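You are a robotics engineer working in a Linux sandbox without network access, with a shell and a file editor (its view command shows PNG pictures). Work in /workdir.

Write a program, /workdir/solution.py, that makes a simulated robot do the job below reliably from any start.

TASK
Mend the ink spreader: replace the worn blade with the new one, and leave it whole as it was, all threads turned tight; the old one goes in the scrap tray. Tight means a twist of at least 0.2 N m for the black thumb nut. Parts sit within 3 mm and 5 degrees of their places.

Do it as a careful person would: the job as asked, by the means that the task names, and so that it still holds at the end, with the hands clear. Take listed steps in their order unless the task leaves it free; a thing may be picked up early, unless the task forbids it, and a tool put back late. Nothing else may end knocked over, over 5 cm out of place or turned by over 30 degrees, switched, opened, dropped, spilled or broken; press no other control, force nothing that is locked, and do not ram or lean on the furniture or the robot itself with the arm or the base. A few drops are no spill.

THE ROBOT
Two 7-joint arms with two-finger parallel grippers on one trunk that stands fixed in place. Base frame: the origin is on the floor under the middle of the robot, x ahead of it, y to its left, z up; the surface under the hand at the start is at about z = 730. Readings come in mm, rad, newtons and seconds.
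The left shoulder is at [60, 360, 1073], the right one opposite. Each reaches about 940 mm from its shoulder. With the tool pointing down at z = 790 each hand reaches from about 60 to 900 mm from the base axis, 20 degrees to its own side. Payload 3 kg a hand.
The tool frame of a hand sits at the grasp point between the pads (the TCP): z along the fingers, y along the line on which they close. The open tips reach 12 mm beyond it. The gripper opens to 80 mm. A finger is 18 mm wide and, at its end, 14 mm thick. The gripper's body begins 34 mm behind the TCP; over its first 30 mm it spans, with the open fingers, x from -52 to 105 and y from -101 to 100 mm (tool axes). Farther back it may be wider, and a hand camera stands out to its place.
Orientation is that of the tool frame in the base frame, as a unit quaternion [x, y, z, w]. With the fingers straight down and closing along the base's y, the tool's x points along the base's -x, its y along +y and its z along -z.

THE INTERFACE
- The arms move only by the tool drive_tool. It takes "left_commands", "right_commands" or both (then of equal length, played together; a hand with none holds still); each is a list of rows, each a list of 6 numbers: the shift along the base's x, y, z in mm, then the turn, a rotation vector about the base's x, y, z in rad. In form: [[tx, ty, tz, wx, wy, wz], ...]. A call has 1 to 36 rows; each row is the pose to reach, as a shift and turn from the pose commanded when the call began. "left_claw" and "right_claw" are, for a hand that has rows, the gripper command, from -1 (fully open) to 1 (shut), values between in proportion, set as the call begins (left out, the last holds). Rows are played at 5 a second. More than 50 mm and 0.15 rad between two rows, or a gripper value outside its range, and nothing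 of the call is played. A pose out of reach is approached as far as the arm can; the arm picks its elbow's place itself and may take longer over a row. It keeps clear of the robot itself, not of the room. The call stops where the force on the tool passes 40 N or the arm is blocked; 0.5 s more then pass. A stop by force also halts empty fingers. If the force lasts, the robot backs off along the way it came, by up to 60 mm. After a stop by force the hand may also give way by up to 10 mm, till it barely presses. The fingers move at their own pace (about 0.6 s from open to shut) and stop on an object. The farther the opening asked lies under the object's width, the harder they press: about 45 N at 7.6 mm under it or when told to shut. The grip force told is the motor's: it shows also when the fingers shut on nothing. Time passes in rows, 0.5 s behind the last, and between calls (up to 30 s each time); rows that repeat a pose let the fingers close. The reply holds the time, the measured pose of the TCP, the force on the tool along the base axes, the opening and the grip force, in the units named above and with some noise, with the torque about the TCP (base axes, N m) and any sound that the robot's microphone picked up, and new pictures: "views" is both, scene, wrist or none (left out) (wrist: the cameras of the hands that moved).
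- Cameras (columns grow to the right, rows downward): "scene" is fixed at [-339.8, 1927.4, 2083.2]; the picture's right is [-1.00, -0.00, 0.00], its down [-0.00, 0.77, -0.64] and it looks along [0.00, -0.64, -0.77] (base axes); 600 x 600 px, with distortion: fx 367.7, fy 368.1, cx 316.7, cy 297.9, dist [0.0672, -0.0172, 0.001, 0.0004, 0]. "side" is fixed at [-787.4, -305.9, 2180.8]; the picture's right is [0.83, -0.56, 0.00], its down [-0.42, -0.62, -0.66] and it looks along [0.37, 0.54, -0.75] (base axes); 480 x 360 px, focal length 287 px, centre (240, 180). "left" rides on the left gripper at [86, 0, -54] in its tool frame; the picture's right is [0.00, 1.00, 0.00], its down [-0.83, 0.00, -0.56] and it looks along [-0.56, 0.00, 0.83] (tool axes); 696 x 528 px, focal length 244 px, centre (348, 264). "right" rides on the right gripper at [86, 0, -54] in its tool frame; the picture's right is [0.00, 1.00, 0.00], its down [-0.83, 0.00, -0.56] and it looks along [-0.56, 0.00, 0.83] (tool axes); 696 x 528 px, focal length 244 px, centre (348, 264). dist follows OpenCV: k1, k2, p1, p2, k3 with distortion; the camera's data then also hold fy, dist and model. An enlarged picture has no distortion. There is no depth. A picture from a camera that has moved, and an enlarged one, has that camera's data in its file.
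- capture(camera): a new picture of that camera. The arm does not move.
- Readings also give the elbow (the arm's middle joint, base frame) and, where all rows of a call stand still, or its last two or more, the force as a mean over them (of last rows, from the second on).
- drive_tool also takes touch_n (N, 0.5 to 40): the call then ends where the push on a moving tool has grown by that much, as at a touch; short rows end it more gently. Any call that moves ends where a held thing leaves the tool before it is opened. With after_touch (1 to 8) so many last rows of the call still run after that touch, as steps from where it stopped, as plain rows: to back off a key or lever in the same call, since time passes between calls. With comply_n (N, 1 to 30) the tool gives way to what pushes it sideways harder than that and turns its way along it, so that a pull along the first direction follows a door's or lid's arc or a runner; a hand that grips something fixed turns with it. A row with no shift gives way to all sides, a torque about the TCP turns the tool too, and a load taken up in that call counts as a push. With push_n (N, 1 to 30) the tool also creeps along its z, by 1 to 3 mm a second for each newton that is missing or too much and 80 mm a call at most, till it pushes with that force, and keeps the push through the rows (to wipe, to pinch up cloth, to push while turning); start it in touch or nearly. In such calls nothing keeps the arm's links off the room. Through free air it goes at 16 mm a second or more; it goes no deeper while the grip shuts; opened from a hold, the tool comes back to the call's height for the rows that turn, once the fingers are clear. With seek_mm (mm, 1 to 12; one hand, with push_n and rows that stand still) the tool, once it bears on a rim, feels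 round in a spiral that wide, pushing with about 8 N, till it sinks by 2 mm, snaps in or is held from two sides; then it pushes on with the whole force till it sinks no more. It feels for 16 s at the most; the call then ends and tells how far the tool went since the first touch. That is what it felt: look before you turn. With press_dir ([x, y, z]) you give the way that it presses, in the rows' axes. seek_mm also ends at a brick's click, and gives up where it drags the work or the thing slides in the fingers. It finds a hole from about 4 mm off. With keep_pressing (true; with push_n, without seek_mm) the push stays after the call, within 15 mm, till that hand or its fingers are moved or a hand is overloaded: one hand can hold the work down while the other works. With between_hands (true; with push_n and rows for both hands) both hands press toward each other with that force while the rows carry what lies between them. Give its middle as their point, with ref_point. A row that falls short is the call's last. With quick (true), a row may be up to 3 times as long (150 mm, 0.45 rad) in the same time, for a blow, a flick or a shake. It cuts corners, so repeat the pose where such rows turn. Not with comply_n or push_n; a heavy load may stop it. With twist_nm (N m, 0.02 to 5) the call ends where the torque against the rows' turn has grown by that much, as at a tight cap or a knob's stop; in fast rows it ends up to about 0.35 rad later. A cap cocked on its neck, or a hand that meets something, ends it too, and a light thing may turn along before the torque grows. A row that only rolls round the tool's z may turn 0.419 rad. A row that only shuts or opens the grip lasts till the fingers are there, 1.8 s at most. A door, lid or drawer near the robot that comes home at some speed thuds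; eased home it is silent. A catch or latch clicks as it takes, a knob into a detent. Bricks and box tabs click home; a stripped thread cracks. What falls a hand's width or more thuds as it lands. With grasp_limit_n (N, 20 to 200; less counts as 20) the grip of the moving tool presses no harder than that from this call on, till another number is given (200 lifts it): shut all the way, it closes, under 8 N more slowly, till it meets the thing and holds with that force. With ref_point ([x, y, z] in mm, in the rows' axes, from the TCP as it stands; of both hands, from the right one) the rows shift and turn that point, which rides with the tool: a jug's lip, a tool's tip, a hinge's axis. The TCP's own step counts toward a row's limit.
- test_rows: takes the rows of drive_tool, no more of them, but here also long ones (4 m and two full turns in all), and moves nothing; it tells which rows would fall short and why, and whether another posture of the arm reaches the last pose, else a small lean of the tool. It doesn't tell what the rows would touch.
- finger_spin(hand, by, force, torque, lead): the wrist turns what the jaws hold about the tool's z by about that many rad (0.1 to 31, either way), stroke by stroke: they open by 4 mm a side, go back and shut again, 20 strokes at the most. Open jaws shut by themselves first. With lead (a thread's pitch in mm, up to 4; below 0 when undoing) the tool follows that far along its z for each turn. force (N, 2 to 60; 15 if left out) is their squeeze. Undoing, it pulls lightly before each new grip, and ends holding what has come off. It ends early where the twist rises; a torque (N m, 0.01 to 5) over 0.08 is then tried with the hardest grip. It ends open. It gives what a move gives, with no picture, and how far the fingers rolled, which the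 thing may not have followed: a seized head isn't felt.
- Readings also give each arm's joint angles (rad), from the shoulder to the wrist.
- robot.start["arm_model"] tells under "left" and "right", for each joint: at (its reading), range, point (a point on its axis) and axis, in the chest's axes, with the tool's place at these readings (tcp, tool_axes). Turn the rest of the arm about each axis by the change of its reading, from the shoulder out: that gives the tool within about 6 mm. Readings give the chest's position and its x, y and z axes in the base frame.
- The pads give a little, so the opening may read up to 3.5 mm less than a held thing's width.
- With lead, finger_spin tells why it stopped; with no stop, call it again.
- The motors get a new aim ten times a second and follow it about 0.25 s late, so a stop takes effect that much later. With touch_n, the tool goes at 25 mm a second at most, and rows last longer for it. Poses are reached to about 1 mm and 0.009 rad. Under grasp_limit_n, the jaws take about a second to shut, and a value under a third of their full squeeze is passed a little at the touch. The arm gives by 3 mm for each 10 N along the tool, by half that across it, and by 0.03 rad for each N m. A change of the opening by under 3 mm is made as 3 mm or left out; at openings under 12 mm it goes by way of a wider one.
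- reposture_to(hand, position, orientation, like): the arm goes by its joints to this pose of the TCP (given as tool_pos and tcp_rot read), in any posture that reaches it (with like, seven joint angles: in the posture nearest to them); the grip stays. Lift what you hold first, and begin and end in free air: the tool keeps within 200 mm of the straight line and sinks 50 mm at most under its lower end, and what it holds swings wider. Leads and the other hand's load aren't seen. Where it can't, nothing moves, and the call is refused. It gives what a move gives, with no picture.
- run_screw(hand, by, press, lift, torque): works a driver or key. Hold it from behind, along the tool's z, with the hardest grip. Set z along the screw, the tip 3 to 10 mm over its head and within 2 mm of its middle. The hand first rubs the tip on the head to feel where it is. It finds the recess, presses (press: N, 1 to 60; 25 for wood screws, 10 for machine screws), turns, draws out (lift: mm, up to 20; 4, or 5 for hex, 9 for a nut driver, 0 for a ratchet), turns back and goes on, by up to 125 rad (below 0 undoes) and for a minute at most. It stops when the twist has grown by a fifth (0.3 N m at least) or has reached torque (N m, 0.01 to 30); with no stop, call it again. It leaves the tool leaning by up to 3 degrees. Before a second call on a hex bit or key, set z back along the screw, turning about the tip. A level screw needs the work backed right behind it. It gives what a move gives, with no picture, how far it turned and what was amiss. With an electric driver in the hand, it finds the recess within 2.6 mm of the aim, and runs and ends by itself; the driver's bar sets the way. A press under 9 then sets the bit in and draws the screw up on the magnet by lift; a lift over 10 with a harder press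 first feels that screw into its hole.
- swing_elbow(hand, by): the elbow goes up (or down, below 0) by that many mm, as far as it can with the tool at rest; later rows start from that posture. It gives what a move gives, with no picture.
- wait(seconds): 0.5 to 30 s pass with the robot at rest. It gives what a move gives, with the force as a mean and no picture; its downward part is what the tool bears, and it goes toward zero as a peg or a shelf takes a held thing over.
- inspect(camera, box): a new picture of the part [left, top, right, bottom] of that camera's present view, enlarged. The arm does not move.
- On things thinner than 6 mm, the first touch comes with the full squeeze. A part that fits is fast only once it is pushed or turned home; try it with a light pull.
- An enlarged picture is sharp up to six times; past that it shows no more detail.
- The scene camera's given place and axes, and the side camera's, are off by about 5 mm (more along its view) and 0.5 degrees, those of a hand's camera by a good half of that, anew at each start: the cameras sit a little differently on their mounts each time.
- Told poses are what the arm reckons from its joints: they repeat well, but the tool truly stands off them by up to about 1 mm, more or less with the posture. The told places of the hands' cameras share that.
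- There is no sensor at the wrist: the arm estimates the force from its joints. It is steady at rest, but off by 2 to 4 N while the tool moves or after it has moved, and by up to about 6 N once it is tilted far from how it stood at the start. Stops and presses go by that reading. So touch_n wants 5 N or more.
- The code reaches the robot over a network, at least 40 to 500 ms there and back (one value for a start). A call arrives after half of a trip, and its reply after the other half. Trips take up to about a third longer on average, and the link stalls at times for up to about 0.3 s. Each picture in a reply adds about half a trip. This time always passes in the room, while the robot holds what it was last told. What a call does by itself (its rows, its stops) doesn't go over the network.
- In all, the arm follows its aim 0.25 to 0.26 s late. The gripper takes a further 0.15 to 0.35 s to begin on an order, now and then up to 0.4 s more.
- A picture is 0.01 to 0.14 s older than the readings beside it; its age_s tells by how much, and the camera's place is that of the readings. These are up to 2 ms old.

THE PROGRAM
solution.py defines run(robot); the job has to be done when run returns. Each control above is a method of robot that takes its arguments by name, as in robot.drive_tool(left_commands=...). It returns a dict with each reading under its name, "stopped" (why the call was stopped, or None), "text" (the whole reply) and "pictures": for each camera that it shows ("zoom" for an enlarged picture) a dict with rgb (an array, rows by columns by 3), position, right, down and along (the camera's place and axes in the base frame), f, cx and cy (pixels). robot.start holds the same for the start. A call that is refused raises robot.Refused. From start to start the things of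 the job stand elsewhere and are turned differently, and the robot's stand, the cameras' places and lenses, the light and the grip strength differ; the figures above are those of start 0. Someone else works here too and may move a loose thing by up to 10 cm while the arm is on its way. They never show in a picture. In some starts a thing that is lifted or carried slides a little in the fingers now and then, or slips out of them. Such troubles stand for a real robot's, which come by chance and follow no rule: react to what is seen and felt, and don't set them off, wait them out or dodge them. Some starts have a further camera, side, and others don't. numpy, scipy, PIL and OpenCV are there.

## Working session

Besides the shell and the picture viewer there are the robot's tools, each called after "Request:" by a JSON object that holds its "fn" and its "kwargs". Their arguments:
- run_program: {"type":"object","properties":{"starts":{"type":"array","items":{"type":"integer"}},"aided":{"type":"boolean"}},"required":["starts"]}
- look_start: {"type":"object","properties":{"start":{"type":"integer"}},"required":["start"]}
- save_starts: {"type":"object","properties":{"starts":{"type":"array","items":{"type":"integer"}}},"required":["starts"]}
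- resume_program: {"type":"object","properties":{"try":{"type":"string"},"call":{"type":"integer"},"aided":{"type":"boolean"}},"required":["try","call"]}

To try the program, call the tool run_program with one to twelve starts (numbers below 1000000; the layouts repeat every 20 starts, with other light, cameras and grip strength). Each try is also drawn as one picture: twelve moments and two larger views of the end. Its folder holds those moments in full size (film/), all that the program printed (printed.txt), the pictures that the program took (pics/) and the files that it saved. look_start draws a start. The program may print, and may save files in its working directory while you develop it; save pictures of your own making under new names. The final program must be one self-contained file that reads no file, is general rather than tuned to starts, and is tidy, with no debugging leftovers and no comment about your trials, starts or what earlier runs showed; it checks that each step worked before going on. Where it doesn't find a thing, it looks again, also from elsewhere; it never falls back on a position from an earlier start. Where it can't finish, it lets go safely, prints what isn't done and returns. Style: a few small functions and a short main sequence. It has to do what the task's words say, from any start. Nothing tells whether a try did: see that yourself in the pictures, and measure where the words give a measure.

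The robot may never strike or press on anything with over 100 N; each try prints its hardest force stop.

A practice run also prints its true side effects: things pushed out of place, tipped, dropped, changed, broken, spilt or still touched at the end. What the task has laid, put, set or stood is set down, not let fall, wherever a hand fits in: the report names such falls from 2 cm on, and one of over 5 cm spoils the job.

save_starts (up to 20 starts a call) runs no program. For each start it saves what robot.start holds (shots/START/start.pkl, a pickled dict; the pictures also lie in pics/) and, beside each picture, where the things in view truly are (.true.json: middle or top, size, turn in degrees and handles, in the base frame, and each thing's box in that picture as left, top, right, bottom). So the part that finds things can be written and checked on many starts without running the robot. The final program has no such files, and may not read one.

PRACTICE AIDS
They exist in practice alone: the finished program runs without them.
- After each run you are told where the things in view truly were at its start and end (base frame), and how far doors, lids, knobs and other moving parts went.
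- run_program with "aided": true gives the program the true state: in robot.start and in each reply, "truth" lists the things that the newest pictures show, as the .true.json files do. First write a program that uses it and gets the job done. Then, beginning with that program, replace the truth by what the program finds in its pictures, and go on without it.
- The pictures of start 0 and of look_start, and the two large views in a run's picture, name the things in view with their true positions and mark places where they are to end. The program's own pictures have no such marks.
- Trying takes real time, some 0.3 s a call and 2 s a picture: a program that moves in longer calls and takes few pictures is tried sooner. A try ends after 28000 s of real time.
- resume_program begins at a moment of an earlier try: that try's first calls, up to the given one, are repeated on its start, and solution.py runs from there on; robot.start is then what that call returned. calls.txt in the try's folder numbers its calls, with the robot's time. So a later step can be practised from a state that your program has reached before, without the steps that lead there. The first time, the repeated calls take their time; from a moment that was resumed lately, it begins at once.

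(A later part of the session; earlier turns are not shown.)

```bash
cd /workdir; cat > dev/base.py <<'EOF'
import numpy as np, cv2, pickle
from scipy.spatial.transform import Rotation as Rot

DOWN = Rot.from_quat([0, 1, 0, 0])
LOG = open('log.txt', 'w')
def log(*a): print(*a, file=LOG, flush=True)
def down(yaw=0., pitch=0.):
    return Rot.from_euler('z', yaw, degrees=True) * Rot.from_euler('y', -pitch, degrees=True) * DOWN
SHOTS = []
class Arm:
    def __init__(s, robot, side):
        s.robot, s.side = robot, side
        s.sg = 1 if side == 'left' else -1
        s.take(robot.start)
    def take(s, r):
        s.r = r
        s.pos = np.array(r[s.side + '_tool_pos'], float)
        s.rot = Rot.from_quat(r[s.side + '_tcp_rot'])
        s.width = r[s.side + '_grip_width']
        s.force = np.array(r[s.side + '_contact_force'], float)
        s.torque = np.array(r[s.side + '_wrist_torque'], float)
        s.q = np.array(r[s.side + '_joint angles'], float)
        m = (s.rot * DOWN.inv()).as_matrix(); y = np.degrees(np.arctan2(m[1, 0], m[0, 0]))
        mid = -70 * s.sg
        s.yaw = (y - mid + 180) % 360 - 180 + mid
        return r
    def rows(s, rows, claw=None, **kw):
        a = {s.side + '_commands': [list(map(float, r)) for r in rows]}
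        if claw is not None: a[s.side + '_claw'] = float(claw)
        return s.take(s.robot.drive_tool(**a, **kw))
    def go(s, pos=None, yaw=None, step=35., turn=0.14, hold=1, gain=1., **kw):
        d = np.zeros(3) if pos is None else gain * (np.asarray(pos, float) - s.pos)
        if yaw is None: dy, tilt = 0., np.zeros(3)
        else: dy, tilt = gain * np.radians(yaw - s.yaw), gain * (down(s.yaw) * s.rot.inv()).as_rotvec()
        n = max(1, int(np.ceil(max(np.linalg.norm(d) / step, abs(dy) / turn))))
        rows = [np.r_[d * k, (Rot.from_rotvec([0, 0, dy * k]) * Rot.from_rotvec(tilt * k)).as_rotvec()] for k in np.arange(1, n + 1) / n]
        return s.rows(rows + [rows[-1]] * hold, **kw)
    def settle(s, pos, yaw, tol=0.3):
        for i in range(6):
            if np.linalg.norm((pos - s.pos)[:2]) < tol and abs(yaw - s.yaw) < 0.25: break
            s.go(pos, yaw, gain=0.5)
        log('  settle', i, (s.pos - pos).round(2), round(s.yaw - yaw, 2))
    def grip(s, width, n=1, **kw):
        return s.rows([np.zeros(6)] * n, claw=np.clip(1 - width / 40., -1, 1), **kw)
    def show(s, tag=''):
        log(tag, s.side, 't', s.r['t'], s.pos.round(1), 'yaw %.1f' % s.yaw, 'tilt', np.degrees((s.rot * down(s.yaw).inv()).as_rotvec()[:2]).round(2), 'w', s.width, 'F', s.force, 'T', s.torque, (s.r['stopped'] or '')[:70], [l for l in s.r['text'].split('\n') if not l.startswith(('left', 'right', 'chest', 't:', 'stopped'))])
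    def snap(s, tag, box=None):
        r = s.robot.capture(camera=s.side) if box is None else s.robot.inspect(camera=s.side, box=box)
        p = dict(r['pictures'][s.side if box is None else 'zoom'])
        p.update(tag=tag, side=s.side, tool=s.pos.copy(), quat=s.rot.as_quat(), width=s.width, truth=r.get('truth'))
        SHOTS.append(p); pickle.dump(p, open('shot%03d.pkl' % len(SHOTS), 'wb'))
        return p
def truth(r, name):
    return [t for t in r['truth'] if t['name'] == name]
EOF
cat dev/base.py > solution.py; cat >> solution.py <<'EOF'

def reach(arm, p): return np.hypot(p[0] - 60, p[1] - 360 * arm.sg)
def run(robot):
    L = Arm(robot, 'left'); R = Arm(robot, 'right')
    home = lambda a: (a.go([a.pos[0], a.pos[1], max(a.pos[2], 880)]), a.go([470, 330 * a.sg, 1000], 0))
    nuts = sorted([np.array(t['centre']) for t in truth(robot.start, 'black thumb nut')], key=lambda p: p[1])
    S = nuts[1]; nb = truth(robot.start, 'new blade')[0]; tray = truth(robot.start, 'scrap tray')[0]
    home(R); home(L); R.snap('home'); L.snap('home')
    for a in (R, L):
        sh = np.array([60, 360 * a.sg]); d = S[:2] - sh; c = sh + d * min(1, 735 / np.linalg.norm(d))
        a.go([c[0] - 60, c[1], 930], 0); a.snap('over')
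        for yaw, z in ((0, 835), (60 * a.sg, 850), (-90 * a.sg, 835), (-170 * a.sg, 850)):
            a.go([*c, z], yaw, hold=2); a.show('cal'); a.snap('cal')
        a.go([*c, 860], 0)
        home(a)
    a = L if S[1] > 0 else R
    inway = np.hypot(nb['centre'][0] - S[0] + 130, nb['centre'][1] - S[1]) < 170
    assert not inway
    for k, n in enumerate(nuts):
        a.go([n[0], n[1], 835], 0, claw=1 - 42 / 40); a.snap('nut_hover')
        a.go([n[0], n[1], 789], 0, step=15); a.settle(np.array([n[0], n[1], 789]), 0); a.snap('nut_at')
        for i in range(3):
            a.take(robot.finger_spin(hand=a.side, by=-31, force=15, torque=1.0, lead=-1.0)); a.show('spin')
            if a.r['stopped'] and 'come off' in a.r['stopped']: break
        a.go(a.pos + [0, 0, 20]); a.snap('nut_held')
        spot = np.array([S[0] - 100, S[1] + 60 * (k - 1)])
        a.go([*spot, 815], 0); a.go([*spot, 755], 0)
        a.go([*spot, 735], 0, step=2, touch_n=6); a.show('nut down'); a.snap('nut_down')
        a.grip(42); a.go([*spot, 790]); a.snap('nut_table'); a.go([*spot, 835])
    yaw = -90 * a.sg
    a.go([S[0], S[1], 830], 0); a.snap('studs_bar0')
    a.go([S[0], S[1], 810], yaw); a.snap('studs_bar90'); a.snap('studs_bar90z', [232, 100, 464, 276])
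    a.go([S[0], S[1], 778], yaw, step=10); a.settle(np.array([S[0], S[1], 778]), yaw); a.snap('bar_at')
    a.grip(0, grasp_limit_n=30); a.show('bar grip')
    for i in range(4):
        a.go(a.pos + [0, 0, 6], step=2, touch_n=8); a.show('bar lift')
    a.snap('bar_held')
    spot = np.array([S[0] - 170, S[1]])
    a.go([*spot, 800], yaw); a.go([*spot, 752], yaw); a.snap('bar_held2')
    a.go([*spot, 735], yaw, step=2, touch_n=6); a.show('bar down')
    a.grip(42); a.snap('bar_down'); a.go([*spot, 790]); a.snap('bar_table90'); a.go([*spot, 830], 0); a.snap('bar_table0')
    if a is R: home(R)
    a = L; yaw = -90; B = S + [-13, 0, 0]
    a.go([B[0], B[1], 830], 0, claw=1 - 64 / 40); a.snap('studs_old0')
    a.go([B[0], B[1], 810], yaw); a.snap('studs_old90')
    a.go([B[0], B[1], 769], yaw, step=10); a.settle(np.array([B[0], B[1], 769]), yaw); a.snap('old_at')
    a.grip(0, grasp_limit_n=30); a.show('old grip')
    for i in range(5):
        a.go(a.pos + [0, 0, 7], step=2, touch_n=8); a.show('old lift')
    a.snap('old_held')
    a.go(a.pos + [-45, 0, 0]); a.snap('studs_wood_side'); a.snap('studs_wood_sidez', [330, 60, 696, 338])
    T = np.array(tray['centre']); ty = tray['yaw'] + 90
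    a.go([T[0], T[1], 805], ty); a.snap('tray_over')
    a.go([T[0], T[1], 775], ty); a.go([T[0], T[1], 740], ty, step=2, touch_n=6); a.show('tray down'); a.snap('tray_down')
    a.grip(56); a.show('open'); a.go([T[0], T[1], 830]); a.snap('tray_done')
    a.go([B[0], B[1], 830], 0); a.snap('studs_wood0'); a.snap('studs_wood0z', [174, 132, 522, 396])
    a.go([B[0], B[1], 810], yaw); a.snap('studs_wood90')
    home(L)
    a = R; N = np.array(nb['centre']); ny = (nb['yaw'] + 180 + 110) % 360 - 110
    a.go([N[0], N[1], 860], 0, claw=-1); a.snap('new0'); a.go([N[0], N[1], 800], ny); a.snap('new_hover')
    a.go([N[0], N[1], 760], ny); a.go([N[0], N[1], 745], ny, step=2, touch_n=6); a.show('new at'); a.snap('new_at')
    a.grip(0, grasp_limit_n=30); a.show('new grip'); a.go([N[0], N[1], 805]); a.snap('new_held')
    a.go([B[0] - 45, B[1], 805], 90); a.snap('new_side'); a.show('end')
EOF
```

```text
(no output)
```

Request:
{"fn": "run_program", "kwargs": {"starts": [2,4,7,9,11,13,16,17], "aided": true}}

```text
start 2: the program ran to its end; ended at 718 s after 174 calls; force stops 0; side effects: blade new is still touched; picture: runs/006_start2/film.png
truly, at the start (base frame, mm): new blade middle [594.0, -324.0, 734.0], turned 180.0 degrees; long clamp bar middle [681.0, -60.0, 768.0], turned -90.0 degrees; black thumb nut middle [681.0, 5.0, 780.0], turned -90.0 degrees; black thumb nut middle [681.0, -60.0, 780.0], turned -90.0 degrees; black thumb nut middle [681.0, -125.0, 780.0], turned -90.0 degrees; worn blade middle [668.0, -60.0, 758.0], turned -90.0 degrees; blade scrap top [822.0, 224.0, 734.0], turned -82.0 degrees; squeegee handle middle [715.0, -60.0, 760.0], turned -90.0 degrees; drop block middle [650.0, 390.0, 742.0], turned -100.0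 degrees; scrap tray middle [822.0, 224.0, 742.0], turned -82.0 degrees; red lock middle [545.0, 440.0, 740.0], turned -75.0 degrees
truly, at the end (base frame, mm): new blade middle [627.0, -119.0, 792.0], turned -87.0 degrees; long clamp bar middle [513.0, -59.0, 735.0], turned -90.0 degrees; black thumb nut middle [582.0, -1.0, 737.0], turned -104.0 degrees; black thumb nut middle [582.0, -61.0, 737.0], turned -92.0 degrees; black thumb nut middle [582.0, -121.0, 737.0], turned -93.0 degrees; worn blade middle [822.0, 224.0, 738.0], turned 8.0 degrees; blade scrap top [822.0, 224.0, 734.0], turned -82.0 degrees; squeegee handle middle [715.0, -59.0, 760.0], turned -90.0 degrees; red lock middle [545.0, 440.0, 740.0], turned -75.0 degrees; drop block middle [650.0, 390.0, 742.0], turned -100.0 degrees; letter r block middle [545.0, 550.0, 742.0], turned -165.0 degrees; scrap tray middle [822.0, 224.0, 742.0], turned -82.0 degrees; squeegee leaflet middle [970.0, -170.0, 863.0], turned -77.0 degrees; letter t block middle [755.0, 395.0, 742.0], turned 80.0 degrees; letter n block middle [540.0, 670.0, 742.0], turned -82.0 degrees

start 4: the program crashed; ended at 610 s after 86 calls; force stops 0; side effects: blade nut0 is still touched; picture: runs/006_start4/film.png
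truly, at the start (base frame, mm): new blade middle [735.0, -151.0, 734.0], turned -151.0 degrees; long clamp bar middle [681.0, 90.0, 768.0], turned -90.0 degrees; black thumb nut middle [681.0, 155.0, 780.0], turned -90.0 degrees; black thumb nut middle [681.0, 90.0, 780.0], turned -90.0 degrees; black thumb nut middle [681.0, 25.0, 780.0], turned -90.0 degrees; worn blade middle [668.0, 90.0, 758.0], turned -90.0 degrees; blade scrap top [633.0, 368.0, 734.0], turned -98.0 degrees; scrap tray middle [633.0, 368.0, 742.0], turned -98.0 degrees; squeegee handle middle [715.0, 90.0, 760.0], turned -90.0 degrees; drop block middle [650.0, 540.0, 742.0], turned -100.0 degrees; letter t block middle [755.0, 545.0, 742.0], turned 80.0 degrees; red lock middle [545.0, 590.0, 740.0], turned -75.0 degrees; red thumb nut middle [580.0, -485.0, 737.0], turned -90.0 degrees; red thumb nut middle [645.0, -485.0, 737.0], turned -90.0 degrees; squeegee leaflet middle [968.0, 190.0, 863.0], turned -89.0 degrees
truly, at the end (base frame, mm): new blade middle [735.0, -151.0, 734.0], turned -151.0 degrees; long clamp bar middle [680.0, 91.0, 768.0], turned -90.0 degrees; black thumb nut middle [668.0, 155.0, 809.0], turned 48.0 degrees; black thumb nut middle [580.0, 90.0, 737.0], turned -92.0 degrees; black thumb nut middle [580.0, 29.0, 737.0], turned -91.0 degrees; worn blade middle [667.0, 91.0, 758.0], turned -90.0 degrees; blade scrap top [633.0, 368.0, 734.0], turned -98.0 degrees; squeegee handle middle [714.0, 91.0, 760.0], turned -90.0 degrees; scrap tray middle [633.0, 368.0, 742.0], turned -98.0 degrees; squeegee leaflet middle [968.0, 190.0, 863.0], turned -89.0 degrees; red thumb nut middle [580.0, -485.0, 737.0], turned -90.0 degrees; red thumb nut middle [645.0,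 -485.0, 737.0], turned -90.0 degrees; corner guide middle [595.0, -560.0, 738.0], turned 4.0 degrees; drop block middle [650.0, 540.0, 742.0], turned -100.0 degrees; corner guide middle [677.0, -560.0, 738.0], turned -85.0 degrees; letter t block middle [755.0, 545.0, 742.0], turned 80.0 degrees
Traceback (most recent call last):
  File "solution.py", line 82, in run
    a.go([*spot, 735], 0, step=2, touch_n=6); a.show('nut down'); a.snap('nut_down')
    ~~~~^^^^^^^^^^^^^^^^^^^^^^^^^^^^^^^^^^^^
  File "solution.py", line 37, in go
    return s.rows(rows + [rows[-1]] * hold, **kw)
           ~~~~~~^^^^^^^^^^^^^^^^^^^^^^^^^^^^^^^^
  File "solution.py", line 30, in rows
    return s.take(s.robot.drive_tool(**a, **kw))
                  ~~~~~~~~~~~~~~~~~~^^^^^^^^^^^
Refused: the rows must be a list of 1 to 36 entries

start 7: the program ran to its end; ended at 709 s after 168 calls; force stops 0; side effects: blade new is still touched; picture: runs/006_start7/film.png
truly, at the start (base frame, mm): new blade middle [585.0, -196.0, 734.0], turned -6.0 degrees; long clamp bar middle [681.0, 40.0, 768.0], turned -90.0 degrees; black thumb nut middle [681.0, 105.0, 780.0], turned -90.0 degrees; black thumb nut middle [681.0, 40.0, 780.0], turned -90.0 degrees; black thumb nut middle [681.0, -25.0, 780.0], turned -90.0 degrees; worn blade middle [668.0, 40.0, 758.0], turned -90.0 degrees; blade scrap top [742.0, 346.0, 734.0], turned -75.0 degrees; red lock middle [545.0, 540.0, 740.0], turned -75.0 degrees; drop block middle [650.0, 490.0, 742.0], turned -100.0 degrees; scrap tray middle [742.0, 346.0, 742.0], turned -75.0 degrees; squeegee handle middle [715.0, 40.0, 760.0], turned -90.0 degrees
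truly, at the end (base frame, mm): new blade middle [622.0, 41.0, 795.0], turned -90.0 degrees; long clamp bar middle [511.0, 40.0, 735.0], turned -90.0 degrees; black thumb nut middle [580.0, 100.0, 737.0], turned -93.0 degrees; black thumb nut middle [580.0, 41.0, 737.0], turned -95.0 degrees; black thumb nut middle [581.0, -20.0, 737.0], turned 81.0 degrees; worn blade middle [741.0, 345.0, 738.0], turned 15.0 degrees; blade scrap top [742.0, 346.0, 734.0], turned -75.0 degrees; squeegee handle middle [715.0, 41.0, 760.0], turned -90.0 degrees; scrap tray middle [742.0, 346.0, 742.0], turned -75.0 degrees; red lock middle [545.0, 540.0, 740.0], turned -75.0 degrees; drop block middle [650.0, 490.0, 742.0], turned -100.0 degrees; squeegee leaflet middle [1003.0, 42.0, 863.0], turned -89.0 degrees; letter r block middle [545.0, 650.0, 742.0], turned -165.0 degrees; letter t block middle [755.0, 495.0, 742.0], turned 80.0 degrees

start 9: the program crashed; ended at 235 s after 50 calls; force stops 0; side effects: blade nut2 is still touched; picture: runs/006_start9/film.png
truly, at the start (base frame, mm): new blade middle [501.0, -271.0, 734.0], turned -168.0 degrees; long clamp bar middle [581.0, -60.0, 768.0], turned -90.0 degrees; black thumb nut middle [581.0, 5.0, 780.0], turned -90.0 degrees; black thumb nut middle [581.0, -60.0, 780.0], turned -90.0 degrees; black thumb nut middle [581.0, -125.0, 780.0], turned -90.0 degrees; worn blade middle [568.0, -60.0, 758.0], turned -90.0 degrees; blade scrap top [628.0, 189.0, 734.0], turned -97.0 degrees; scrap tray middle [628.0, 189.0, 742.0], turned -97.0 degrees; drop block middle [550.0, 390.0, 742.0], turned -100.0 degrees; squeegee leaflet middle [791.0, -162.0, 863.0], turned -87.0 degrees; letter t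 block middle [655.0, 395.0, 742.0], turned 80.0 degrees; red lock middle [445.0, 440.0, 740.0], turned -75.0 degrees; squeegee handle middle [615.0, -60.0, 760.0], turned -90.0 degrees
truly, at the end (base frame, mm): new blade middle [501.0, -271.0, 734.0], turned -168.0 degrees; long clamp bar middle [580.0, -60.0, 768.0], turned -90.0 degrees; black thumb nut middle [580.0, 5.0, 780.0], turned -90.0 degrees; black thumb nut middle [580.0, -60.0, 780.0], turned -90.0 degrees; black thumb nut middle [551.0, -123.0, 809.0], turned -168.0 degrees; worn blade middle [567.0, -60.0, 758.0], turned -90.0 degrees; blade scrap top [628.0, 189.0, 734.0], turned -97.0 degrees; squeegee handle middle [614.0, -60.0, 760.0], turned -90.0 degrees; squeegee leaflet middle [791.0, -162.0, 863.0], turned -87.0 degrees; drop block middle [550.0, 390.0, 742.0], turned -100.0 degrees; red lock middle [445.0, 440.0, 740.0], turned -75.0 degrees; letter t block middle [655.0, 395.0, 742.0], turned 80.0 degrees; scrap tray middle [628.0, 189.0, 742.0], turned -97.0 degrees; letter r block middle [445.0, 550.0, 742.0], turned -165.0 degrees; letter n block middle [440.0, 670.0, 742.0], turned -82.0 degrees
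Traceback (most recent call last):
  File "solution.py", line 82, in run
    a.go([*spot, 735], 0, step=2, touch_n=6); a.show('nut down'); a.snap('nut_down')
    ~~~~^^^^^^^^^^^^^^^^^^^^^^^^^^^^^^^^^^^^
  File "solution.py", line 37, in go
    return s.rows(rows + [rows[-1]] * hold, **kw)
           ~~~~~~^^^^^^^^^^^^^^^^^^^^^^^^^^^^^^^^
  File "solution.py", line 30, in rows
    return s.take(s.robot.drive_tool(**a, **kw))
                  ~~~~~~~~~~~~~~~~~~^^^^^^^^^^^
Refused: the rows must be a list of 1 to 36 entries

start 11: the program ran to its end; ended at 718 s after 169 calls; force stops 0; side effects: blade new is still touched; picture: runs/006_start11/film.png
truly, at the start (base frame, mm): new blade middle [653.0, -199.0, 734.0], turned 116.0 degrees; long clamp bar middle [681.0, 40.0, 768.0], turned -90.0 degrees; black thumb nut middle [681.0, 105.0, 780.0], turned -90.0 degrees; black thumb nut middle [681.0, 40.0, 780.0], turned -90.0 degrees; black thumb nut middle [681.0, -25.0, 780.0], turned -90.0 degrees; worn blade middle [668.0, 40.0, 758.0], turned -90.0 degrees; blade scrap top [704.0, 320.0, 734.0], turned -82.0 degrees; scrap tray middle [704.0, 320.0, 742.0], turned -82.0 degrees; squeegee handle middle [715.0, 40.0, 760.0], turned -90.0 degrees; drop block middle [650.0, 490.0, 742.0], turned -100.0 degrees; red lock middle [545.0, 540.0, 740.0], turned -75.0 degrees; letter t block middle [755.0, 495.0, 742.0], turned 80.0 degrees; red thumb nut middle [580.0, -535.0, 737.0], turned -90.0 degrees; red thumb nut middle [645.0, -535.0, 737.0], turned -90.0 degrees; letter r block middle [545.0, 650.0, 742.0], turned -165.0 degrees
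truly, at the end (base frame, mm): new blade middle [623.0, 39.0, 794.0], turned -90.0 degrees; long clamp bar middle [512.0, 41.0, 735.0], turned -90.0 degrees; black thumb nut middle [582.0, 101.0, 737.0], turned -95.0 degrees; black thumb nut middle [582.0, 41.0, 737.0], turned -92.0 degrees; black thumb nut middle [582.0, -20.0, 737.0], turned 86.0 degrees; worn blade middle [704.0, 322.0, 738.0], turned 8.0 degrees; blade scrap top [704.0, 320.0, 734.0], turned -81.0 degrees; squeegee handle middle [716.0, 41.0, 760.0], turned -90.0 degrees; scrap tray middle [704.0, 320.0, 742.0], turned -81.0 degrees; red lock middle [545.0, 540.0, 740.0], turned -75.0 degrees; squeegee leaflet middle [984.0, 43.0, 863.0], turned -86.0 degrees; drop block middle [650.0, 490.0, 742.0], turned -100.0 degrees; letter r block middle [545.0, 650.0, 742.0], turned -165.0 degrees; letter t block middle [755.0, 495.0, 742.0], turned 80.0 degrees

start 13: the program crashed; ended at 236 s after 44 calls; force stops 0; side effects: blade nut2 is still touched; picture: runs/006_start13/film.png
truly, at the start (base frame, mm): new blade middle [565.0, -302.0, 734.0], turned 82.0 degrees; long clamp bar middle [581.0, -60.0, 768.0], turned -90.0 degrees; black thumb nut middle [581.0, 5.0, 780.0], turned -90.0 degrees; black thumb nut middle [581.0, -60.0, 780.0], turned -90.0 degrees; black thumb nut middle [581.0, -125.0, 780.0], turned -90.0 degrees; worn blade middle [568.0, -60.0, 758.0], turned -90.0 degrees; blade scrap top [570.0, 204.0, 734.0], turned -98.0 degrees; scrap tray middle [570.0, 204.0, 742.0], turned -98.0 degrees; squeegee handle middle [615.0, -60.0, 760.0], turned -90.0 degrees; drop block middle [550.0, 390.0, 742.0], turned -100.0 degrees; letter t block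 middle [655.0, 395.0, 742.0], turned 80.0 degrees; squeegee leaflet middle [864.0, -15.0, 863.0], turned -78.0 degrees
truly, at the end (base frame, mm): new blade middle [565.0, -302.0, 734.0], turned 82.0 degrees; long clamp bar middle [580.0, -60.0, 768.0], turned -90.0 degrees; black thumb nut middle [580.0, 5.0, 780.0], turned -90.0 degrees; black thumb nut middle [580.0, -60.0, 780.0], turned -90.0 degrees; black thumb nut middle [553.0, -125.0, 810.0], turned -169.0 degrees; worn blade middle [567.0, -60.0, 758.0], turned -90.0 degrees; blade scrap top [570.0, 204.0, 734.0], turned -98.0 degrees; squeegee handle middle [614.0, -60.0, 760.0], turned -90.0 degrees; drop block middle [550.0, 390.0, 742.0], turned -100.0 degrees; red lock middle [445.0, 440.0, 740.0], turned -75.0 degrees; scrap tray middle [570.0, 204.0, 742.0], turned -98.0 degrees; squeegee leaflet middle [864.0, -15.0, 863.0], turned -78.0 degrees; letter t block middle [655.0, 395.0, 742.0], turned 80.0 degrees; letter r block middle [445.0, 550.0, 742.0], turned -165.0 degrees; letter n block middle [440.0, 670.0, 742.0], turned -82.0 degrees
Traceback (most recent call last):
  File "solution.py", line 82, in run
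    a.go([*spot, 735], 0, step=2, touch_n=6); a.show('nut down'); a.snap('nut_down')
    ~~~~^^^^^^^^^^^^^^^^^^^^^^^^^^^^^^^^^^^^
  File "solution.py", line 37, in go
    return s.rows(rows + [rows[-1]] * hold, **kw)
           ~~~~~~^^^^^^^^^^^^^^^^^^^^^^^^^^^^^^^^
  File "solution.py", line 30, in rows
    return s.take(s.robot.drive_tool(**a, **kw))
                  ~~~~~~~~~~~~~~~~~~^^^^^^^^^^^
Refused: the rows must be a list of 1 to 36 entries

start 16: the program crashed; ended at 581 s after 84 calls; force stops 0; side effects: blade nut0 is still touched; picture: runs/006_start16/film.png
truly, at the start (base frame, mm): new blade middle [560.0, -214.0, 734.0], turned -161.0 degrees; long clamp bar middle [581.0, 40.0, 768.0], turned -90.0 degrees; black thumb nut middle [581.0, 105.0, 780.0], turned -90.0 degrees; black thumb nut middle [581.0, 40.0, 780.0], turned -90.0 degrees; black thumb nut middle [581.0, -25.0, 780.0], turned -90.0 degrees; worn blade middle [568.0, 40.0, 758.0], turned -90.0 degrees; blade scrap top [535.0, 291.0, 734.0], turned -111.0 degrees; scrap tray middle [535.0, 291.0, 742.0], turned -111.0 degrees; drop block middle [550.0, 490.0, 742.0], turned -100.0 degrees; squeegee handle middle [615.0, 40.0, 760.0], turned -90.0 degrees; letter t block middle [655.0, 495.0, 742.0], turned 80.0 degrees; red lock middle [445.0, 540.0, 740.0], turned -75.0 degrees; squeegee leaflet middle [905.0, 12.0, 863.0], turned -93.0 degrees
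truly, at the end (base frame, mm): new blade middle [560.0, -214.0, 734.0], turned -161.0 degrees; long clamp bar middle [581.0, 41.0, 768.0], turned -90.0 degrees; black thumb nut middle [570.0, 106.0, 810.0], turned 45.0 degrees; black thumb nut middle [482.0, 40.0, 737.0], turned -93.0 degrees; black thumb nut middle [481.0, -20.0, 737.0], turned -92.0 degrees; worn blade middle [568.0, 41.0, 758.0], turned -90.0 degrees; blade scrap top [535.0, 291.0, 734.0], turned -111.0 degrees; squeegee handle middle [615.0, 41.0, 760.0], turned -90.0 degrees; scrap tray middle [535.0, 291.0, 742.0], turned -111.0 degrees; red thumb nut middle [480.0, -535.0, 737.0], turned -90.0 degrees; squeegee leaflet middle [905.0, 12.0, 863.0], turned -93.0 degrees; red thumb nut middle [545.0, -535.0, 737.0], turned -90.0 degrees; corner guide middle [495.0, -610.0, 738.0], turned 4.0 degrees; drop block middle [550.0, 490.0, 742.0], turned -100.0 degrees; corner guide middle [577.0, -610.0, 738.0], turned -85.0 degrees; short clamp bar middle [680.0, -535.0, 735.0], turned 1.0 degrees
Traceback (most recent call last):
  File "solution.py", line 82, in run
    a.go([*spot, 735], 0, step=2, touch_n=6); a.show('nut down'); a.snap('nut_down')
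    ~~~~^^^^^^^^^^^^^^^^^^^^^^^^^^^^^^^^^^^^
  File "solution.py", line 37, in go
    return s.rows(rows + [rows[-1]] * hold, **kw)
           ~~~~~~^^^^^^^^^^^^^^^^^^^^^^^^^^^^^^^^
  File "solution.py", line 30, in rows
    return s.take(s.robot.drive_tool(**a, **kw))
                  ~~~~~~~~~~~~~~~~~~^^^^^^^^^^^
Refused: the rows must be a list of 1 to 36 entries

start 17: the program crashed; ended at 237 s after 49 calls; force stops 0; side effects: blade nut2 is still touched; picture: runs/006_start17/film.png
truly, at the start (base frame, mm): new blade middle [586.0, -224.0, 734.0], turned 174.0 degrees; long clamp bar middle [631.0, -60.0, 768.0], turned -90.0 degrees; black thumb nut middle [631.0, 5.0, 780.0], turned -90.0 degrees; black thumb nut middle [631.0, -60.0, 780.0], turned -90.0 degrees; black thumb nut middle [631.0, -125.0, 780.0], turned -90.0 degrees; worn blade middle [618.0, -60.0, 758.0], turned -90.0 degrees; blade scrap top [565.0, 141.0, 734.0], turned -89.0 degrees; scrap tray middle [565.0, 141.0, 742.0], turned -89.0 degrees; squeegee handle middle [665.0, -60.0, 760.0], turned -90.0 degrees; drop block middle [600.0, 390.0, 742.0], turned -100.0 degrees; red thumb nut middle [595.0, -635.0, 737.0], turned -90.0 degrees; red thumb nut middle [530.0, -635.0, 737.0], turned -90.0 degrees; letter t block middle [705.0, 395.0, 742.0], turned 80.0 degrees; red lock middle [495.0, 440.0, 740.0], turned -75.0 degrees; short clamp bar middle [730.0, -635.0, 735.0], turned 1.0 degrees; squeegee leaflet middle [847.0, -131.0, 863.0], turned -87.0 degrees
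truly, at the end (base frame, mm): new blade middle [586.0, -224.0, 734.0], turned 174.0 degrees; long clamp bar middle [630.0, -60.0, 768.0], turned -90.0 degrees; black thumb nut middle [630.0, 5.0, 780.0], turned -90.0 degrees; black thumb nut middle [630.0, -60.0, 780.0], turned -90.0 degrees; black thumb nut middle [608.0, -124.0, 810.0], turned -175.0 degrees; worn blade middle [617.0, -60.0, 758.0], turned -90.0 degrees; blade scrap top [565.0, 141.0, 734.0], turned -89.0 degrees; squeegee handle middle [664.0, -60.0, 760.0], turned -90.0 degrees; squeegee leaflet middle [847.0, -131.0, 863.0], turned -87.0 degrees; scrap tray middle [565.0, 141.0, 742.0], turned -89.0 degrees; red lock middle [495.0, 440.0, 740.0], turned -75.0 degrees; drop block middle [600.0, 390.0, 742.0], turned -100.0 degrees; letter r block middle [495.0, 550.0, 742.0], turned -165.0 degrees; letter t block middle [705.0, 395.0, 742.0], turned 80.0 degrees; letter n block middle [490.0, 670.0, 742.0], turned -82.0 degrees
Traceback (most recent call last):
  File "solution.py", line 82, in run
    a.go([*spot, 735], 0, step=2, touch_n=6); a.show('nut down'); a.snap('nut_down')
    ~~~~^^^^^^^^^^^^^^^^^^^^^^^^^^^^^^^^^^^^
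  File "solution.py", line 37, in go
    return s.rows(rows + [rows[-1]] * hold, **kw)
           ~~~~~~^^^^^^^^^^^^^^^^^^^^^^^^^^^^^^^^
  File "solution.py", line 30, in rows
    return s.take(s.robot.drive_tool(**a, **kw))
                  ~~~~~~~~~~~~~~~~~~^^^^^^^^^^^
Refused: the rows must be a list of 1 to 36 entries
```

```bash
cd /workdir; ls runs; cat runs/006_start7/log.txt | cut -c1-260
```

```text
002_start0
003_start0
004_start0
005_start0
005_start3
005_start7
006_start11
006_start13
006_start16
006_start17
006_start2
006_start4
006_start7
006_start9
cal right t 11.3 [678.   37.3 834.9] yaw 0.0 tilt [-0.11 -0.11] w 80.0 F [-0.7 -0.8  0. ] T [ 0.2  -0.04  0.  ]  []
cal right t 14.2 [677.9  37.9 849.9] yaw -59.9 tilt [ 0.26 -0.02] w 80.0 F [-0.1  0.2  0.5] T [ 0.07  0.15 -0.06]  []
cal right t 19.3 [677.9  38.1 835. ] yaw 89.6 tilt [-0.32  0.16] w 80.0 F [-0.6 -1.3 -0.3] T [ 0.19 -0.06  0.02]  []
cal right t 22.8 [677.6  37.6 850.4] yaw 170.1 tilt [ 0.11 -0.01] w 80.0 F [-0.3  0.   0. ] T [ 0.04  0.07 -0.07]  []
cal left t 38.1 [681.3  40.5 834.4] yaw 0.5 tilt [0. 0.] w 80.0 F [-0.4  0.6  0.3] T [-0.07  0.02 -0.14]  []
cal left t 41.0 [681.   39.5 850.7] yaw 59.8 tilt [0. 0.] w 80.0 F [-0.1 -0.2 -0.7] T [0.02 0.04 0.05]  []
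cal left t 46.1 [680.7  40.2 834.6] yaw -90.2 tilt [-0.08  0.08] w 80.0 F [-0.2 -0.4  0.7] T [-0.05  0.   -0.11]  []
cal left t 49.5 [681.3  40.1 850.1] yaw -169.9 tilt [ 0.14 -0.33] w 80.0 F [-0.3 -0.6 -0.1] T [-0.04 -0.01 -0.17]  []
  settle 5 [ 0.  -0.7  0.6] -0.11
spin left t 135.4 [680.8 -24.1 792.7] yaw 80.3 tilt [-0.33 -1.03] w 41.9 F [ 0.7 -0.3  1.4] T [-0.11  0.15 -0.06]  ['fingers rolled: -13.963', 'strokes: 5']
spin left t 211.8 [680.7 -24.4 795.2] yaw 80.8 tilt [-0.21 -0.63] w 41.9 F [-0.2 -0.6  0.2] T [ 0.05 -0.04 -0.14]  ['fingers rolled: -15.708', 'strokes: 6']
spin left t 244.7 [680.1 -24.8 801.4] yaw 80.8 tilt [-0.27 -0.38] w 26.6 F [ 0.1 -0.3 -1.5] T [-0.1   0.11 -0.14] it has come off its thread and is still held ['fingers rolled: -6.283', 'strokes: 3']
nut down left t 252.2 [580.8 -20.1 747.8] yaw 0.2 tilt [0. 0.] w 26.2 F [-1.2 -0.1  2.3] T [ 0.   -0.05  0.06] stopped in row 6 (left hand): the force on the tool changed by as much []
  settle 0 [ 0.2 -0.2  0.5] 0.12
spin left t 323.7 [680.1  40.2 792.1] yaw 90.6 tilt [-0.32 -0.49] w 41.9 F [ 0.  -1.1 -0.3] T [0.18 0.06 0.01]  ['fingers rolled: -14.137', 'strokes: 6']
spin left t 398.9 [680.3  40.6 794.8] yaw 91.1 tilt [ 0.17 -0.81] w 41.9 F [ 0.1 -0.1  0.1] T [-0.21  0.08  0.02]  ['fingers rolled: -15.708', 'strokes: 6']
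spin left t 417.3 [680.6  41.  800.4] yaw 90.9 tilt [-0.08 -0.73] w 26.9 F [ 0.3 -0.1 -0.3] T [-0.1   0.19 -0.03] it has come off its thread and is still held ['fingers rolled: -3.142', 'strokes: 2']
nut down left t 425.0 [580.3  40.5 747.3] yaw 0.1 tilt [-0.    0.11] w 26.6 F [-1.6  0.2  3.1] T [-0.14 -0.01  0.01] stopped in row 6 (left hand): the force on the tool changed by as much []
  settle 5 [-0.2 -0.1  0.5] 0.12
spin left t 503.4 [680.6 105.5 792.2] yaw 100.7 tilt [-0.4  -0.12] w 41.9 F [-0.1  0.6  0.8] T [-0.18  0.09 -0.11]  ['fingers rolled: -14.312', 'strokes: 6']
spin left t 566.1 [680.9 105.3 793.6] yaw 100.8 tilt [ 0.38 -0.62] w 41.9 F [ 0.  -0.5  1.1] T [-0.04  0.07  0.01]  ['fingers rolled: -12.566', 'strokes: 5']
spin left t 598.6 [681.  105.2 798.8] yaw 101.0 tilt [ 0.12 -0.4 ] w 26.9 F [-0.2 -1.3 -1.4] T [-0.02  0.16 -0.21] it has come off its thread and is still held ['fingers rolled: -6.283', 'strokes: 3']
nut down left t 606.8 [580.8 100.  746.1] yaw -0.2 tilt [0. 0.] w 26.6 F [-0.5  0.1  2.1] T [-0.13  0.18 -0.14] stopped in row 7 (left hand): the force on the tool changed by as much []
  settle 1 [ 0.1 -0.1  0. ] -0.16
bar grip left t 621.6 [681.3  40.  777.9] yaw -90.2 tilt [ 0.16 -0.  ] w 21.8 F [0.  0.1 1.3] T [ 0.07 -0.09 -0.02]  []
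bar lift left t 623.0 [680.9  40.  783.7] yaw -90.2 tilt [ 0.16 -0.  ] w 21.8 F [ 0.2  1.2 -2.3] T [-0.22  0.07 -0.15]  []
bar lift left t 624.5 [681.   40.  790.1] yaw -90.2 tilt [ 0.16 -0.  ] w 21.8 F [-0.7  0.9 -2.9] T [-0.09  0.   -0.29]  []
bar lift left t 626.0 [680.8  39.9 795.7] yaw -90.2 tilt [ 0.16 -0.  ] w 21.8 F [-0.8  1.  -3.1] T [-0.07  0.05 -0.27]  []
bar lift left t 627.5 [681.3  40.  802. ] yaw -90.2 tilt [ 0.16 -0.  ] w 21.8 F [-0.8  1.3 -3. ] T [-0.17  0.11 -0.17]  []
bar down left t 633.0 [510.9  39.9 744.7] yaw -89.6 tilt [-0.    0.16] w 21.8 F [-0.1 -0.2  0.5] T [-0.13 -0.04 -0.09] stopped in row 6 (left hand): the force on the tool changed by as much []
  settle 5 [-0.3 -0.7  0.1] 0.16
old grip left t 655.4 [667.8  39.3 769.2] yaw -89.8 tilt [0. 0.] w 49.6 F [-0.1 -0.6  0.5] T [-0.1   0.17 -0.04]  []
old lift left t 657.1 [667.6  39.6 775.5] yaw -89.8 tilt [0. 0.] w 49.6 F [ 1.2 -0.5 -1.5] T [-0.02  0.22 -0.12]  []
old lift left t 658.8 [667.6  39.6 782.6] yaw -89.8 tilt [0. 0.] w 49.6 F [ 1.2 -0.4 -1.4] T [-0.11  0.19 -0.06]  []
old lift left t 660.4 [667.8  39.7 790.2] yaw -89.8 tilt [0. 0.] w 49.6 F [ 0.8 -0.2 -1.7] T [ 0.02  0.32 -0.16]  []
old lift left t 662.1 [667.5  39.5 796.7] yaw -89.8 tilt [0. 0.] w 49.6 F [ 0.6  0.6 -2.4] T [ 0.03  0.21 -0.22]  []
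old lift left t 663.7 [667.6  39.6 803.5] yaw -89.8 tilt [0. 0.] w 49.6 F [-0.5 -0.3 -1.3] T [-0.13  0.18 -0.21]  []
tray down left t 674.7 [742.7 345.4 749.5] yaw 15.3 tilt [ 0.02 -0.11] w 49.6 F [-0.5 -0.3  1.1] T [-0.05  0.1   0.18] stopped in row 16 (left hand): the force on the tool changed by as muc []
open left t 676.2 [741.8 344.9 749.5] yaw 15.3 tilt [ 0.02 -0.11] w 55.7 F [-0.1 -0.5  1. ] T [-0.07  0.17  0.1 ]  []
new at right t 701.5 [ 584.9 -195.7  744.6] yaw 174.3 tilt [-0. -0.] w 80.0 F [-0.5 -0.6  0.8] T [0.23 0.06 0.12]  []
new grip right t 704.0 [ 584.8 -195.9  744.6] yaw 174.3 tilt [-0. -0.] w 49.9 F [-0.1 -0.7  0.5] T [ 0.27  0.01 -0.02]  []
end right t 708.6 [623.   41.  805.4] yaw 90.0 tilt [0.32 0.16] w 49.9 F [ 1.  -0.6 -0.3] T [ 0.15  0.16 -0.08]  []
```

```bash
cd /workdir; for s in 4 9 13; do echo == $s; grep -v "^cal" runs/006_start$s/log.txt | tail -4 | cut -c1-230; tail -5 runs/006_start$s/calls.txt; done; for s in 2 11; do echo == $s; tail -18 runs/006_start$s/log.txt | cut -c1-200 | grep -v lift; done
```

```text
== 4
  settle 2 [ 0.2  0.  -0.3] -0.23
spin left t 510.4 [680.5 156.1 793.7] yaw -249.7 tilt [-0.17 -0.44] w 42.0 F [-0.6 -0.4 -0.4] T [-0.12 -0.14 -0.11]  ['fingers rolled: -14.486', 'strokes: 6']
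spin left t 586.0 [680.7 156.1 798.6] yaw -249.2 tilt [-0.67 -0.37] w 41.6 F [ 0.5  0.6 -0.2] T [-0.12  0.12 -0.13]  ['fingers rolled: -15.708', 'strokes: 6']
spin left t 604.4 [680.  157.1 804. ] yaw -249.3 tilt [-0.67 -0.37] w 26.6 F [ 0.4 -1.2  0.2] T [ 0.05  0.14 -0.23] it has come off its thread and is still held ['fingers rolled: -3.142', 'strokes: 2']
81 604.4 s finger_spin
82 605.7 s drive_tool
83 606.1 s capture
84 608.4 s drive_tool
85 609.5 s drive_tool
== 9
  settle 5 [-0.2  0.5 -0.1] -0.23
spin right t 136.6 [ 580.  -125.4  793. ] yaw -110.0 tilt [0.31 0.36] w 41.9 F [1.4 1.4 0.7] T [0.01 0.17 0.12]  ['fingers rolled: -16.93', 'strokes: 6']
spin right t 212.1 [ 580.4 -124.4  796.8] yaw -109.8 tilt [-0.09 -0.07] w 41.9 F [-0.9 -0.8 -0.2] T [ 0.21 -0.15  0.14]  ['fingers rolled: -15.708', 'strokes: 6']
spin right t 230.5 [ 579.8 -124.7  802.7] yaw -109.8 tilt [-0.25 -0.04] w 27.1 F [-0.1  0.4 -1.5] T [ 0.08 -0.17 -0.02] it has come off its thread and is still held ['fingers rolled: -3.142', 'strokes: 2']
45 230.5 s finger_spin
46 231.5 s drive_tool
47 231.6 s capture
48 233.8 s drive_tool
49 234.6 s drive_tool
== 13
  settle 0 [-0.1  0.1  0.2] -0.23
spin right t 135.9 [ 580.2 -125.6  792.7] yaw -109.7 tilt [0.03 0.16] w 42.0 F [-0.8  0.2 -0.1] T [-0.03 -0.2  -0.03]  ['fingers rolled: -16.93', 'strokes: 6']
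spin right t 212.1 [ 580.2 -124.6  795.8] yaw -109.8 tilt [-0.88 -0.34] w 42.0 F [-0.9  0.2 -1.1] T [-0.04 -0.15 -0.05]  ['fingers rolled: -15.708', 'strokes: 6']
spin right t 230.9 [ 579.8 -123.6  801.7] yaw -109.8 tilt [-0.95 -0.25] w 26.9 F [ 0.6  1.2 -1.4] T [-0.12 -0.06 -0.13] it has come off its thread and is still held ['fingers rolled: -3.142', 'strokes: 2']
39 230.9 s finger_spin
40 232.0 s drive_tool
41 232.3 s capture
42 234.7 s drive_tool
43 235.7 s drive_tool
== 2
bar grip right t 635.5 [681.3 -60.3 778.4] yaw 90.1 tilt [-0.08 -0.08] w 22.0 F [-0.3  1.2  0.6] T [-0.32  0.08 -0.03]  []
bar down right t 646.9 [511.5 -59.6 745.5] yaw 89.8 tilt [ 0.16 -0.  ] w 22.0 F [ 0.4  2.1 -0.3] T [-0.29 -0.03  0.1 ] stopped in row 6 (right hand): the force on the tool changed by as muc []
  settle 0 [ 0.1 -0.1  0.2] 0.0
old grip left t 668.8 [668.3 -59.8 769.4] yaw -89.8 tilt [-0.32  0.16] w 49.7 F [-0.6 -1.7 -0.6] T [ 0.21 -0.29 -0.15]  []
tray down left t 687.8 [822.3 224.  749.5] yaw 8.4 tilt [-0.09 -0.35] w 49.7 F [-0.8  0.4  0.6] T [-0.08 -0.43 -0.05] stopped in row 16 (left hand): the force on the tool changed by as muc []
open left t 689.3 [822.3 223.9 749.4] yaw 7.9 tilt [ 0.02 -0.34] w 55.7 F [-1.7  1.  -1. ] T [-0.15 -0.37 -0.06]  []
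new at right t 710.2 [ 593.7 -323.7  744.4] yaw -0.2 tilt [ 0.11 -0.23] w 79.9 F [-0.7  1.6  0.7] T [-0.18 -0.06 -0.01]  []
new grip right t 712.9 [ 594.3 -323.8  745.3] yaw 0.2 tilt [-0.11  0.11] w 50.2 F [-0.4  1.6 -1.6] T [-0.16 -0.09 -0.03]  []
end right t 717.8 [622.9 -60.1 805.1] yaw 89.6 tilt [0.   0.16] w 50.2 F [ 0.1  1.2 -1.4] T [ 0.03 -0.03  0.11]  []
== 11
bar grip left t 636.8 [681.   39.9 778. ] yaw -90.0 tilt [-0.    0.16] w 22.0 F [1.  1.5 2.5] T [-0.03  0.35  0.08]  []
bar down left t 648.4 [511.3  40.3 745.2] yaw -89.8 tilt [-0.24 -0.08] w 22.0 F [ 1.2  0.1 -1.3] T [-0.01  0.03  0.11] stopped in row 6 (left hand): the force on the tool changed by as much []
  settle 1 [-0.2 -0.2  0.1] -0.16
old grip left t 665.3 [667.7  39.9 769.2] yaw -90.2 tilt [-0.16  0.  ] w 49.8 F [-1.5  1.6 -0.9] T [-0.44 -0.02  0.12]  []
tray down left t 684.5 [704.4 320.5 748.9] yaw 8.1 tilt [-0.22 -0.13] w 49.8 F [-0.2  1.9 -1. ] T [-0.23 -0.1   0.  ] stopped in row 16 (left hand): the force on the tool changed by as muc []
open left t 686.0 [704.4 320.4 749. ] yaw 8.1 tilt [-0.22 -0.13] w 55.9 F [ 0.6  1.8 -0.8] T [-0.25 -0.07  0.03]  []
new at right t 708.3 [ 653.6 -199.1  745.2] yaw -64.1 tilt [0. 0.] w 80.2 F [-0.5  0.6  2. ] T [-0.15 -0.14  0.23]  []
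new grip right t 710.8 [ 653.6 -199.2  745.4] yaw -64.1 tilt [0. 0.] w 49.8 F [0.1 0.6 1.2] T [-0.24 -0.23  0.09]  []
end right t 717.2 [622.8  40.4 805.2] yaw 90.2 tilt [-0.    0.16] w 49.8 F [-0.8 -0.5  0. ] T [ 0.   -0.33 -0.03]  []
```

```bash
cd /workdir; cat > dev/shots.py <<'EOF'
import pickle, glob, cv2, numpy as np, sys
def load(run): return [dict(pickle.load(open(f,'rb')),file=f) for f in sorted(glob.glob(f'/workdir/runs/{run}/shot*.pkl'))]
def mont(ims, out, cols, sc=1., labels=None):
    o=[]
    for i,a in enumerate(ims):
        a=cv2.resize(np.ascontiguousarray(a),None,fx=sc,fy=sc,interpolation=cv2.INTER_AREA if sc<1 else cv2.INTER_CUBIC) if sc!=1 else np.array(a)
        if a.ndim==2: a=np.dstack([a]*3)
        if labels: cv2.putText(a,str(labels[i]),(3,12),0,0.42,(255,255,0),1)
        o.append(a)
    H=max(a.shape[0] for a in o)+2; W=max(a.shape[1] for a in o)+2
    o=[np.pad(a,((0,H-a.shape[0]),(0,W-a.shape[1]),(0,0))) for a in o]
    while len(o)%cols: o.append(np.zeros_like(o[0]))
    cv2.imwrite(out,np.vstack([np.hstack(o[i:i+cols]) for i in range(0,len(o),cols)])[...,::-1])
EOF
python3 -c "
import sys; sys.path.insert(0,'dev')
from shots import *
S=load('006_start7'); 
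want=['nut_table','studs_bar0','studs_bar90','bar_held2','bar_table0','studs_old0','old_held','studs_wood_side','tray_down','studs_wood0','studs_wood90','new_side']
P=[[s for s in S if s['tag']==w][-1] for w in want]
mont([p['rgb'][:480] for p in P],'pics/a.png',3,0.8,want)
"
```

```text
(no output)
```

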